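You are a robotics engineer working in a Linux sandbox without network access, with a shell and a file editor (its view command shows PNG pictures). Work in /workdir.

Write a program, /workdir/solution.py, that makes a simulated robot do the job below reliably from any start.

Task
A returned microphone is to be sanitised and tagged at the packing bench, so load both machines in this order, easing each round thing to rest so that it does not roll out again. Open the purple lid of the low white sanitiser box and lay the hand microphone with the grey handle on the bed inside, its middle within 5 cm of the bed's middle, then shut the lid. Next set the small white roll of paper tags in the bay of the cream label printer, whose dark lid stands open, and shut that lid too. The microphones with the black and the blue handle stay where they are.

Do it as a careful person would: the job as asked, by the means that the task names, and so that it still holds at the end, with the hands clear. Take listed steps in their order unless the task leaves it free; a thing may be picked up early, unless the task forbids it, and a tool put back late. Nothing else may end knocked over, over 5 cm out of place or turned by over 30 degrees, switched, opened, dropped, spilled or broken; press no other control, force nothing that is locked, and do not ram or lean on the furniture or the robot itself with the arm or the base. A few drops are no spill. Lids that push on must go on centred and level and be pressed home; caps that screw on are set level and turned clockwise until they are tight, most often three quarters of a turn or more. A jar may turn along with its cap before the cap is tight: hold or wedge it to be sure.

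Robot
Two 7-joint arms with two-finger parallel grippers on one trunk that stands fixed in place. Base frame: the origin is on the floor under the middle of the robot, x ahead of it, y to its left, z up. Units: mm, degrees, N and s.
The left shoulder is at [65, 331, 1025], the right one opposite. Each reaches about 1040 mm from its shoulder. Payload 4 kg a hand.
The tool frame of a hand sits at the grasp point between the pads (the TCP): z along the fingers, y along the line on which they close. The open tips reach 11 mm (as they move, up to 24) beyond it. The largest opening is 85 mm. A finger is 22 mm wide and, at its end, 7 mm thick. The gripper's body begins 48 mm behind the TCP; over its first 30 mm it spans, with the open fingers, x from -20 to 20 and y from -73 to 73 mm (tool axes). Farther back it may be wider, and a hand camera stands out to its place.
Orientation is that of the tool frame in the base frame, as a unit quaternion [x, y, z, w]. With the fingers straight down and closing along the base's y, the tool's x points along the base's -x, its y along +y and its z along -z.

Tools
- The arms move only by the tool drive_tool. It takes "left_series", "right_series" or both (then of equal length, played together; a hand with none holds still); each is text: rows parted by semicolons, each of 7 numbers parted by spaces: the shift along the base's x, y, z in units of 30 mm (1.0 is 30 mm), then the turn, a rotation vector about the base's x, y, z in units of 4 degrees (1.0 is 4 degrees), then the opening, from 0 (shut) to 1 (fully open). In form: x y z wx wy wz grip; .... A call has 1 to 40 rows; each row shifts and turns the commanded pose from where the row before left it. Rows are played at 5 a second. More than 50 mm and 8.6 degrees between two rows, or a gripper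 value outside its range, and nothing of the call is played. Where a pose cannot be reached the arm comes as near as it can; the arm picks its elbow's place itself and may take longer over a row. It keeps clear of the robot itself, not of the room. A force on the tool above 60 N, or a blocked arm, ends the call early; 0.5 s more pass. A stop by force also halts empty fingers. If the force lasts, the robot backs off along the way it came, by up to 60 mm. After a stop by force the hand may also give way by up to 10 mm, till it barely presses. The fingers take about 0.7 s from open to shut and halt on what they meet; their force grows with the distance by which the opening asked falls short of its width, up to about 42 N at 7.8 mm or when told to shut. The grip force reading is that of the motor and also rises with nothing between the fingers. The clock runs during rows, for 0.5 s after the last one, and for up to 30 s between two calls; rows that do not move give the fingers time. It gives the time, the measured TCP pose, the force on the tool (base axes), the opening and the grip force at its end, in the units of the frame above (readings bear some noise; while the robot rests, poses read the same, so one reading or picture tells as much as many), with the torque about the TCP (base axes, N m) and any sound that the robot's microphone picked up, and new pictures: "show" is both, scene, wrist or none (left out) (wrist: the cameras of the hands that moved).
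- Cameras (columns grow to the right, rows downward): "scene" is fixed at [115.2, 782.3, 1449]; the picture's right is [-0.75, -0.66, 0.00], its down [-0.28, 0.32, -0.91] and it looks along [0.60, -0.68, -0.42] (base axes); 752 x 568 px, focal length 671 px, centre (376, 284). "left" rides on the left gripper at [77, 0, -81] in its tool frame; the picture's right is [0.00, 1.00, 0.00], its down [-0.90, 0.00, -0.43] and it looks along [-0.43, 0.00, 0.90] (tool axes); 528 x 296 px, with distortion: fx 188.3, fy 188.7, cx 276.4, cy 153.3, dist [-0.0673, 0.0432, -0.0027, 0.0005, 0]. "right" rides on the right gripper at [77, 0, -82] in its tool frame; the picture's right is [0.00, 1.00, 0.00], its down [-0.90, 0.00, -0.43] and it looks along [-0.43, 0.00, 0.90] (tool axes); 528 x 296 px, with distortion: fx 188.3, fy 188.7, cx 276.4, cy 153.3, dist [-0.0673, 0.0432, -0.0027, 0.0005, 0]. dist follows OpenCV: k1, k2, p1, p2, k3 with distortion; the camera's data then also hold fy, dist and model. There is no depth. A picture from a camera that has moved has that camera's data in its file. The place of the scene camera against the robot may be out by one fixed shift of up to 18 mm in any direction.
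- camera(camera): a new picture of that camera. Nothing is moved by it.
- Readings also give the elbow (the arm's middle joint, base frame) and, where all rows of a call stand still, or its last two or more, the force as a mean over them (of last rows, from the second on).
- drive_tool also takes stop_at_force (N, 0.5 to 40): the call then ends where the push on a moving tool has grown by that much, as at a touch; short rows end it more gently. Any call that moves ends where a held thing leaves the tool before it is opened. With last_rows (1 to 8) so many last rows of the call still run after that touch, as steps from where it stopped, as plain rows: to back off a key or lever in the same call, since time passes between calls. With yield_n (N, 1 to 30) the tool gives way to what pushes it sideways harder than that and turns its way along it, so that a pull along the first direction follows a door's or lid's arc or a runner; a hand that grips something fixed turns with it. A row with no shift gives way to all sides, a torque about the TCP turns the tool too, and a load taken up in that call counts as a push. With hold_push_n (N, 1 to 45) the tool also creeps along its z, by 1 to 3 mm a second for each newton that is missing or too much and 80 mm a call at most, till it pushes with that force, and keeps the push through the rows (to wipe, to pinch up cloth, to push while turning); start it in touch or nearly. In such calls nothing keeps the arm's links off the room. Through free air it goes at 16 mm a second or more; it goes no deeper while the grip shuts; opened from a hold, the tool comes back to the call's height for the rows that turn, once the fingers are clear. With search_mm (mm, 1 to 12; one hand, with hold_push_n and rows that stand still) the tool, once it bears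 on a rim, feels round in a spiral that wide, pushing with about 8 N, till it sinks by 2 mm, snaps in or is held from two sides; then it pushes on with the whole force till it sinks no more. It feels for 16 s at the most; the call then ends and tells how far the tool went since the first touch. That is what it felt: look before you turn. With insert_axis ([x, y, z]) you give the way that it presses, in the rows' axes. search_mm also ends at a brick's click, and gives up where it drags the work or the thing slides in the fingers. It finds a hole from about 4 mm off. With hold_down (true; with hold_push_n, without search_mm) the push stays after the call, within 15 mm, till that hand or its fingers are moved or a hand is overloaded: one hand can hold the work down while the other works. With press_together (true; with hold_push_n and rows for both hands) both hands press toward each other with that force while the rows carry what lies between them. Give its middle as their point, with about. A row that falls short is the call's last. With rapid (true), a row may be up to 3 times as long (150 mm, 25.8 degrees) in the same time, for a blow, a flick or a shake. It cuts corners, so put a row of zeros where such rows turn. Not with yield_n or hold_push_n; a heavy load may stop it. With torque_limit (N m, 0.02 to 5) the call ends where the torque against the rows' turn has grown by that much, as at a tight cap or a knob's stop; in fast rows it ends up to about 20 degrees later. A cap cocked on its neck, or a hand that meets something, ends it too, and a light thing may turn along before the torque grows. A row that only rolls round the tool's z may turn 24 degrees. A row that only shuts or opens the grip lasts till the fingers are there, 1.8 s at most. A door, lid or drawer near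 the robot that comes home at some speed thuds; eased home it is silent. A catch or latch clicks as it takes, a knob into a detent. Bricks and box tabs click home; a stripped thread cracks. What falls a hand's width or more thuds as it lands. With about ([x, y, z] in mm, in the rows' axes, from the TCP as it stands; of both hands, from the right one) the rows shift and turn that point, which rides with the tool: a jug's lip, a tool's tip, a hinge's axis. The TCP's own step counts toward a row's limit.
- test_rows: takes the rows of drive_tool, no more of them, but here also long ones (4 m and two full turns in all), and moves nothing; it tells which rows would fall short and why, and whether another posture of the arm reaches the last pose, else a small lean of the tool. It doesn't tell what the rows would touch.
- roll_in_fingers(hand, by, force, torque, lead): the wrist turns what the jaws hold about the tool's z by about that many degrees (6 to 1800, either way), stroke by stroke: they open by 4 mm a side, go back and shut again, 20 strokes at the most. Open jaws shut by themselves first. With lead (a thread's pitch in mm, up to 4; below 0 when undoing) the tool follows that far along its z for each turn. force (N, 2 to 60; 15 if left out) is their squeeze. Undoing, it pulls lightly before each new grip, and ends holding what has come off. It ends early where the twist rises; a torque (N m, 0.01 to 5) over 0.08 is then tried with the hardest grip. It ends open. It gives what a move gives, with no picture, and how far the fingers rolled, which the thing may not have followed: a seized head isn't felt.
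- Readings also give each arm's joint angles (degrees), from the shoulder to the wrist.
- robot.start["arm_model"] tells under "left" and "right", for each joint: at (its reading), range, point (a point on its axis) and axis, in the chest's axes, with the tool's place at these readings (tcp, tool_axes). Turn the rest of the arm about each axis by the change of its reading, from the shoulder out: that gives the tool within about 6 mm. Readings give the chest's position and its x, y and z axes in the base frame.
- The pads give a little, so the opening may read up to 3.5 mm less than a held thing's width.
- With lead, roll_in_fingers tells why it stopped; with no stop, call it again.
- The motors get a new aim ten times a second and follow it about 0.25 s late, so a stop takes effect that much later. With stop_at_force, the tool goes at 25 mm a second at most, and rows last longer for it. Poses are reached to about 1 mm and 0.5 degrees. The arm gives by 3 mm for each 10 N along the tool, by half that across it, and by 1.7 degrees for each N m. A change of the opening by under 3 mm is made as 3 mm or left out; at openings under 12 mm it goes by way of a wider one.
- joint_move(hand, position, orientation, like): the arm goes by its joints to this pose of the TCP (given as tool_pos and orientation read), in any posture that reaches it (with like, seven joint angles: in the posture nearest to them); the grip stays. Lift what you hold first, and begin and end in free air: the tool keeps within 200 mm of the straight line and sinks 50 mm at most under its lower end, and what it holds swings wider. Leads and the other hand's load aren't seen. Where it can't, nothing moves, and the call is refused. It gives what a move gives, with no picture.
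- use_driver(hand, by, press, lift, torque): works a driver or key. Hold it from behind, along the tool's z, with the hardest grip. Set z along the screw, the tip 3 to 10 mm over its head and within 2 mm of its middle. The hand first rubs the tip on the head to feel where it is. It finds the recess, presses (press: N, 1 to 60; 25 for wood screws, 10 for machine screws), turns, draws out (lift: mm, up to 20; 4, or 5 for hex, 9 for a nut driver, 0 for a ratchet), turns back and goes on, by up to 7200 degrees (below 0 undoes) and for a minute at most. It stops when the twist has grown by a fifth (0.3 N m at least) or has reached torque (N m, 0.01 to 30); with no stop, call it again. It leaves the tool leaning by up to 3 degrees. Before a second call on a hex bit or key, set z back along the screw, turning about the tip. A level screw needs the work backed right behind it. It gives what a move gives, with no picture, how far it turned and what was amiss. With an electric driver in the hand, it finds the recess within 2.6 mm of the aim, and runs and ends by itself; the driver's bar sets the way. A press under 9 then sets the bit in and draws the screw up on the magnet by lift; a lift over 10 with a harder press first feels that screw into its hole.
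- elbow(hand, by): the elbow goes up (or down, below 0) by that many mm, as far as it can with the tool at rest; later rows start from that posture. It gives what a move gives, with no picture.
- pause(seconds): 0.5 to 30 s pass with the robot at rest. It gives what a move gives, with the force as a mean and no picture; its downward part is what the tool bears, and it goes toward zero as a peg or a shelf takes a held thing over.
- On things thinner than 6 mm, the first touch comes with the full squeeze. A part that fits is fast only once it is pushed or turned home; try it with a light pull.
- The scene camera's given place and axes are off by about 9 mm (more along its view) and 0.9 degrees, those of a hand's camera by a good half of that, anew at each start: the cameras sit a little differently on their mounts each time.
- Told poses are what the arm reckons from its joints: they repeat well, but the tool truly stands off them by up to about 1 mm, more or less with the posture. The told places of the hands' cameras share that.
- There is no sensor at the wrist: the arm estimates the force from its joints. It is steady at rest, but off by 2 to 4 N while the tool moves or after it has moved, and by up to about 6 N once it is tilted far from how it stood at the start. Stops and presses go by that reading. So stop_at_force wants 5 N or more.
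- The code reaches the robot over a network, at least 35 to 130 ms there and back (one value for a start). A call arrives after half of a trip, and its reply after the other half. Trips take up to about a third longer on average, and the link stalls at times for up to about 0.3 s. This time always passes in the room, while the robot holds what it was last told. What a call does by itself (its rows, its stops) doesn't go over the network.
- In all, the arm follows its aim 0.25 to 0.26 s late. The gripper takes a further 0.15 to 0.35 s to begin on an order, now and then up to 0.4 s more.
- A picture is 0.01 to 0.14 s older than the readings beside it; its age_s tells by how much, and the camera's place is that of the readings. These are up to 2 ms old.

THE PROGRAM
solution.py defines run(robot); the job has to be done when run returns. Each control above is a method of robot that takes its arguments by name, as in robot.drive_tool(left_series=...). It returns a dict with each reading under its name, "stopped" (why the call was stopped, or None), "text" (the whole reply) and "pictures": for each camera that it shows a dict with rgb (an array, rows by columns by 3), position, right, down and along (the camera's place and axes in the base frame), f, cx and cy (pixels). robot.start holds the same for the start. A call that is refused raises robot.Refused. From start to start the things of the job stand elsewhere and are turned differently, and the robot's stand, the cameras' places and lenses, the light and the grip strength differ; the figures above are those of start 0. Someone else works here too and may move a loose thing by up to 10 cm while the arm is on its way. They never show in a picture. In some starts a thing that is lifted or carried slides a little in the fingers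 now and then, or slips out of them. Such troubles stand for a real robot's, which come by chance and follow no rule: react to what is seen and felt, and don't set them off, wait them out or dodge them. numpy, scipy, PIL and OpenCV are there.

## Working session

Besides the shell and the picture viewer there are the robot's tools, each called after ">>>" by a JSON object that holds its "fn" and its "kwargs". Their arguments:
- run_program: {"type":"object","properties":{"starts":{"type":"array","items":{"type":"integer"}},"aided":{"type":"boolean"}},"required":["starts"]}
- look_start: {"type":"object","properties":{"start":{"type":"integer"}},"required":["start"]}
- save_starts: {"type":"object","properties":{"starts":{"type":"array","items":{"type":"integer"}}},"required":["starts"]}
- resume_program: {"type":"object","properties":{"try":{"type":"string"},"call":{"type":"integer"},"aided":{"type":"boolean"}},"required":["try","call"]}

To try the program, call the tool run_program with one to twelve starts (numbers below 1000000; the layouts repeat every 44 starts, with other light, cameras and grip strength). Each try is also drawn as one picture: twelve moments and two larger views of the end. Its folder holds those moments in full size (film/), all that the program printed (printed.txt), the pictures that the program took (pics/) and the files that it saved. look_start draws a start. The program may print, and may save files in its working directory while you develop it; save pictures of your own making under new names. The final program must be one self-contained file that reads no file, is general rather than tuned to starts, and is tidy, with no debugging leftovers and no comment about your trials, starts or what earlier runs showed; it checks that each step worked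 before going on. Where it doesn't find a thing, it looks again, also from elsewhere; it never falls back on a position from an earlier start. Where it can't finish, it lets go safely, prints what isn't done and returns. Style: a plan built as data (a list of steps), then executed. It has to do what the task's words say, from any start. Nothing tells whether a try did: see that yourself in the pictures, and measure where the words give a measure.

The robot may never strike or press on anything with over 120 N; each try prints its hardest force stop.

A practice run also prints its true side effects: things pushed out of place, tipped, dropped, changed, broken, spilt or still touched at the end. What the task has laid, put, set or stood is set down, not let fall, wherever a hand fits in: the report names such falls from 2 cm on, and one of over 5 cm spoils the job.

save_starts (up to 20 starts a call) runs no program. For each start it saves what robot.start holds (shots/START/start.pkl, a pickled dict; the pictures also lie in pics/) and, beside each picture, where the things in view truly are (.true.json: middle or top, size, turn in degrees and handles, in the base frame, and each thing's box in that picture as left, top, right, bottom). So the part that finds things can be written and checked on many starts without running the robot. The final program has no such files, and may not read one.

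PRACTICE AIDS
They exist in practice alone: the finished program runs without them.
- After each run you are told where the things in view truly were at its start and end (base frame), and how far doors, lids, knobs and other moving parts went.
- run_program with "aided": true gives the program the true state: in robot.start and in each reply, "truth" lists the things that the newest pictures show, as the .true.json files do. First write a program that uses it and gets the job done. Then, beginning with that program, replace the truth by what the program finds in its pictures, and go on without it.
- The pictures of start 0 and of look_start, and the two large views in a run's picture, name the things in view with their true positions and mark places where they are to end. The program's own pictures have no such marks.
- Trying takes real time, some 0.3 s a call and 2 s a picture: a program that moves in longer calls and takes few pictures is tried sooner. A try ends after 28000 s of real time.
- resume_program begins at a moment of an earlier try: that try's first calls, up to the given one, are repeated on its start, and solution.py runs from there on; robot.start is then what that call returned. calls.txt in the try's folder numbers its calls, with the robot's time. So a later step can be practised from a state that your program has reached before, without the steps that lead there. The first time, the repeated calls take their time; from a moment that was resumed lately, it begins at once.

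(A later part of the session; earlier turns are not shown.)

View /workdir/dev/m.png

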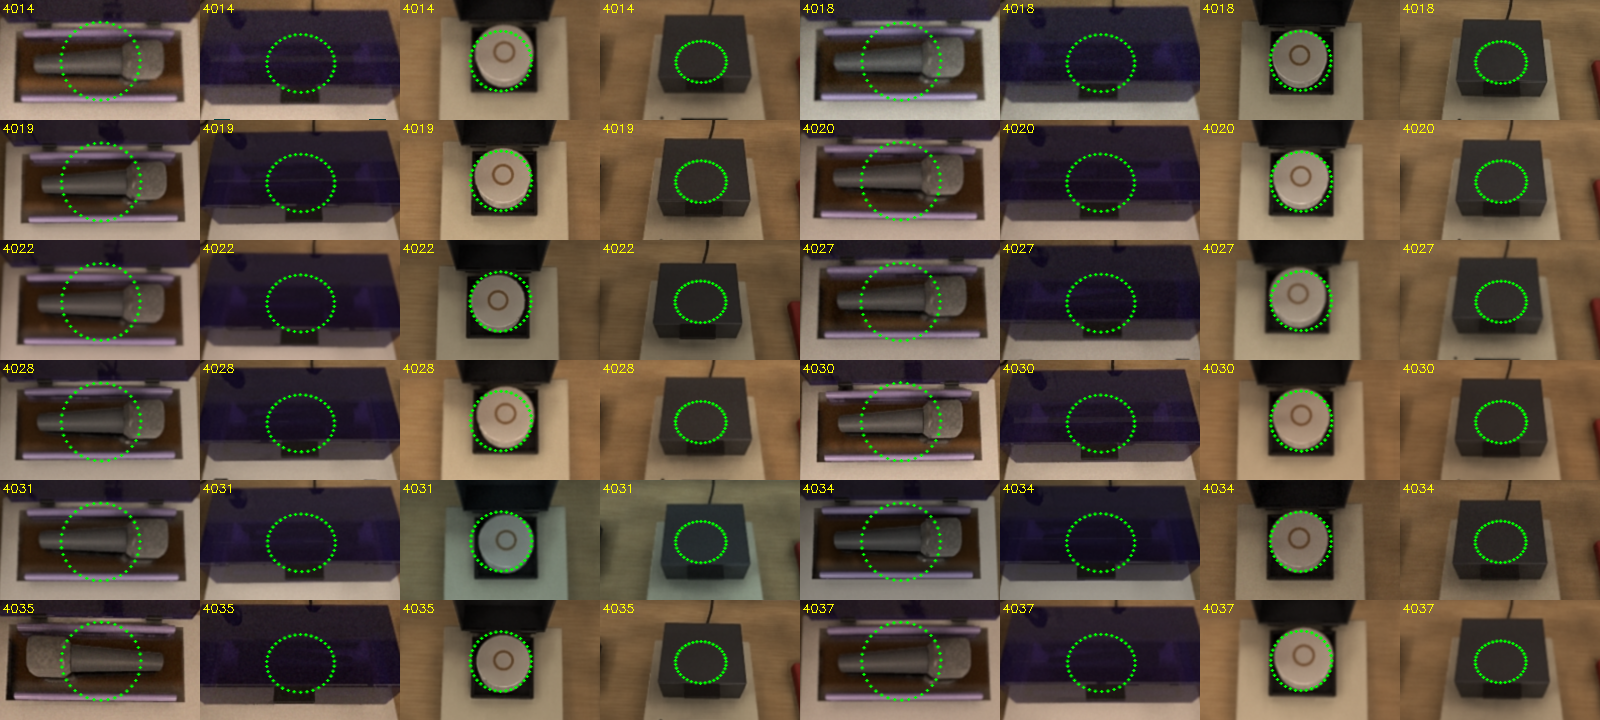

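View /workdir/runs/032_start4035/film.png

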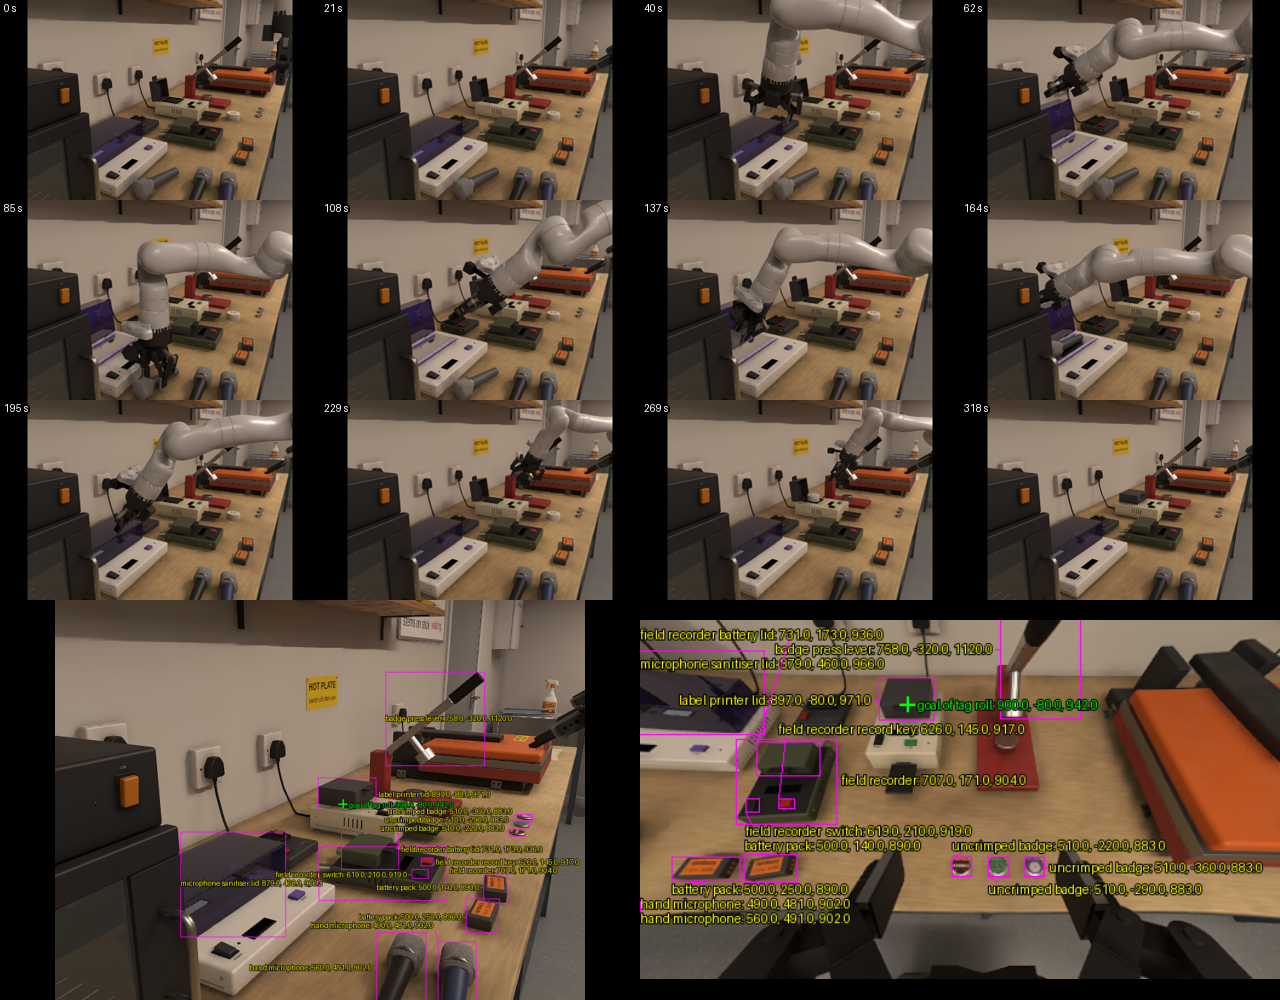

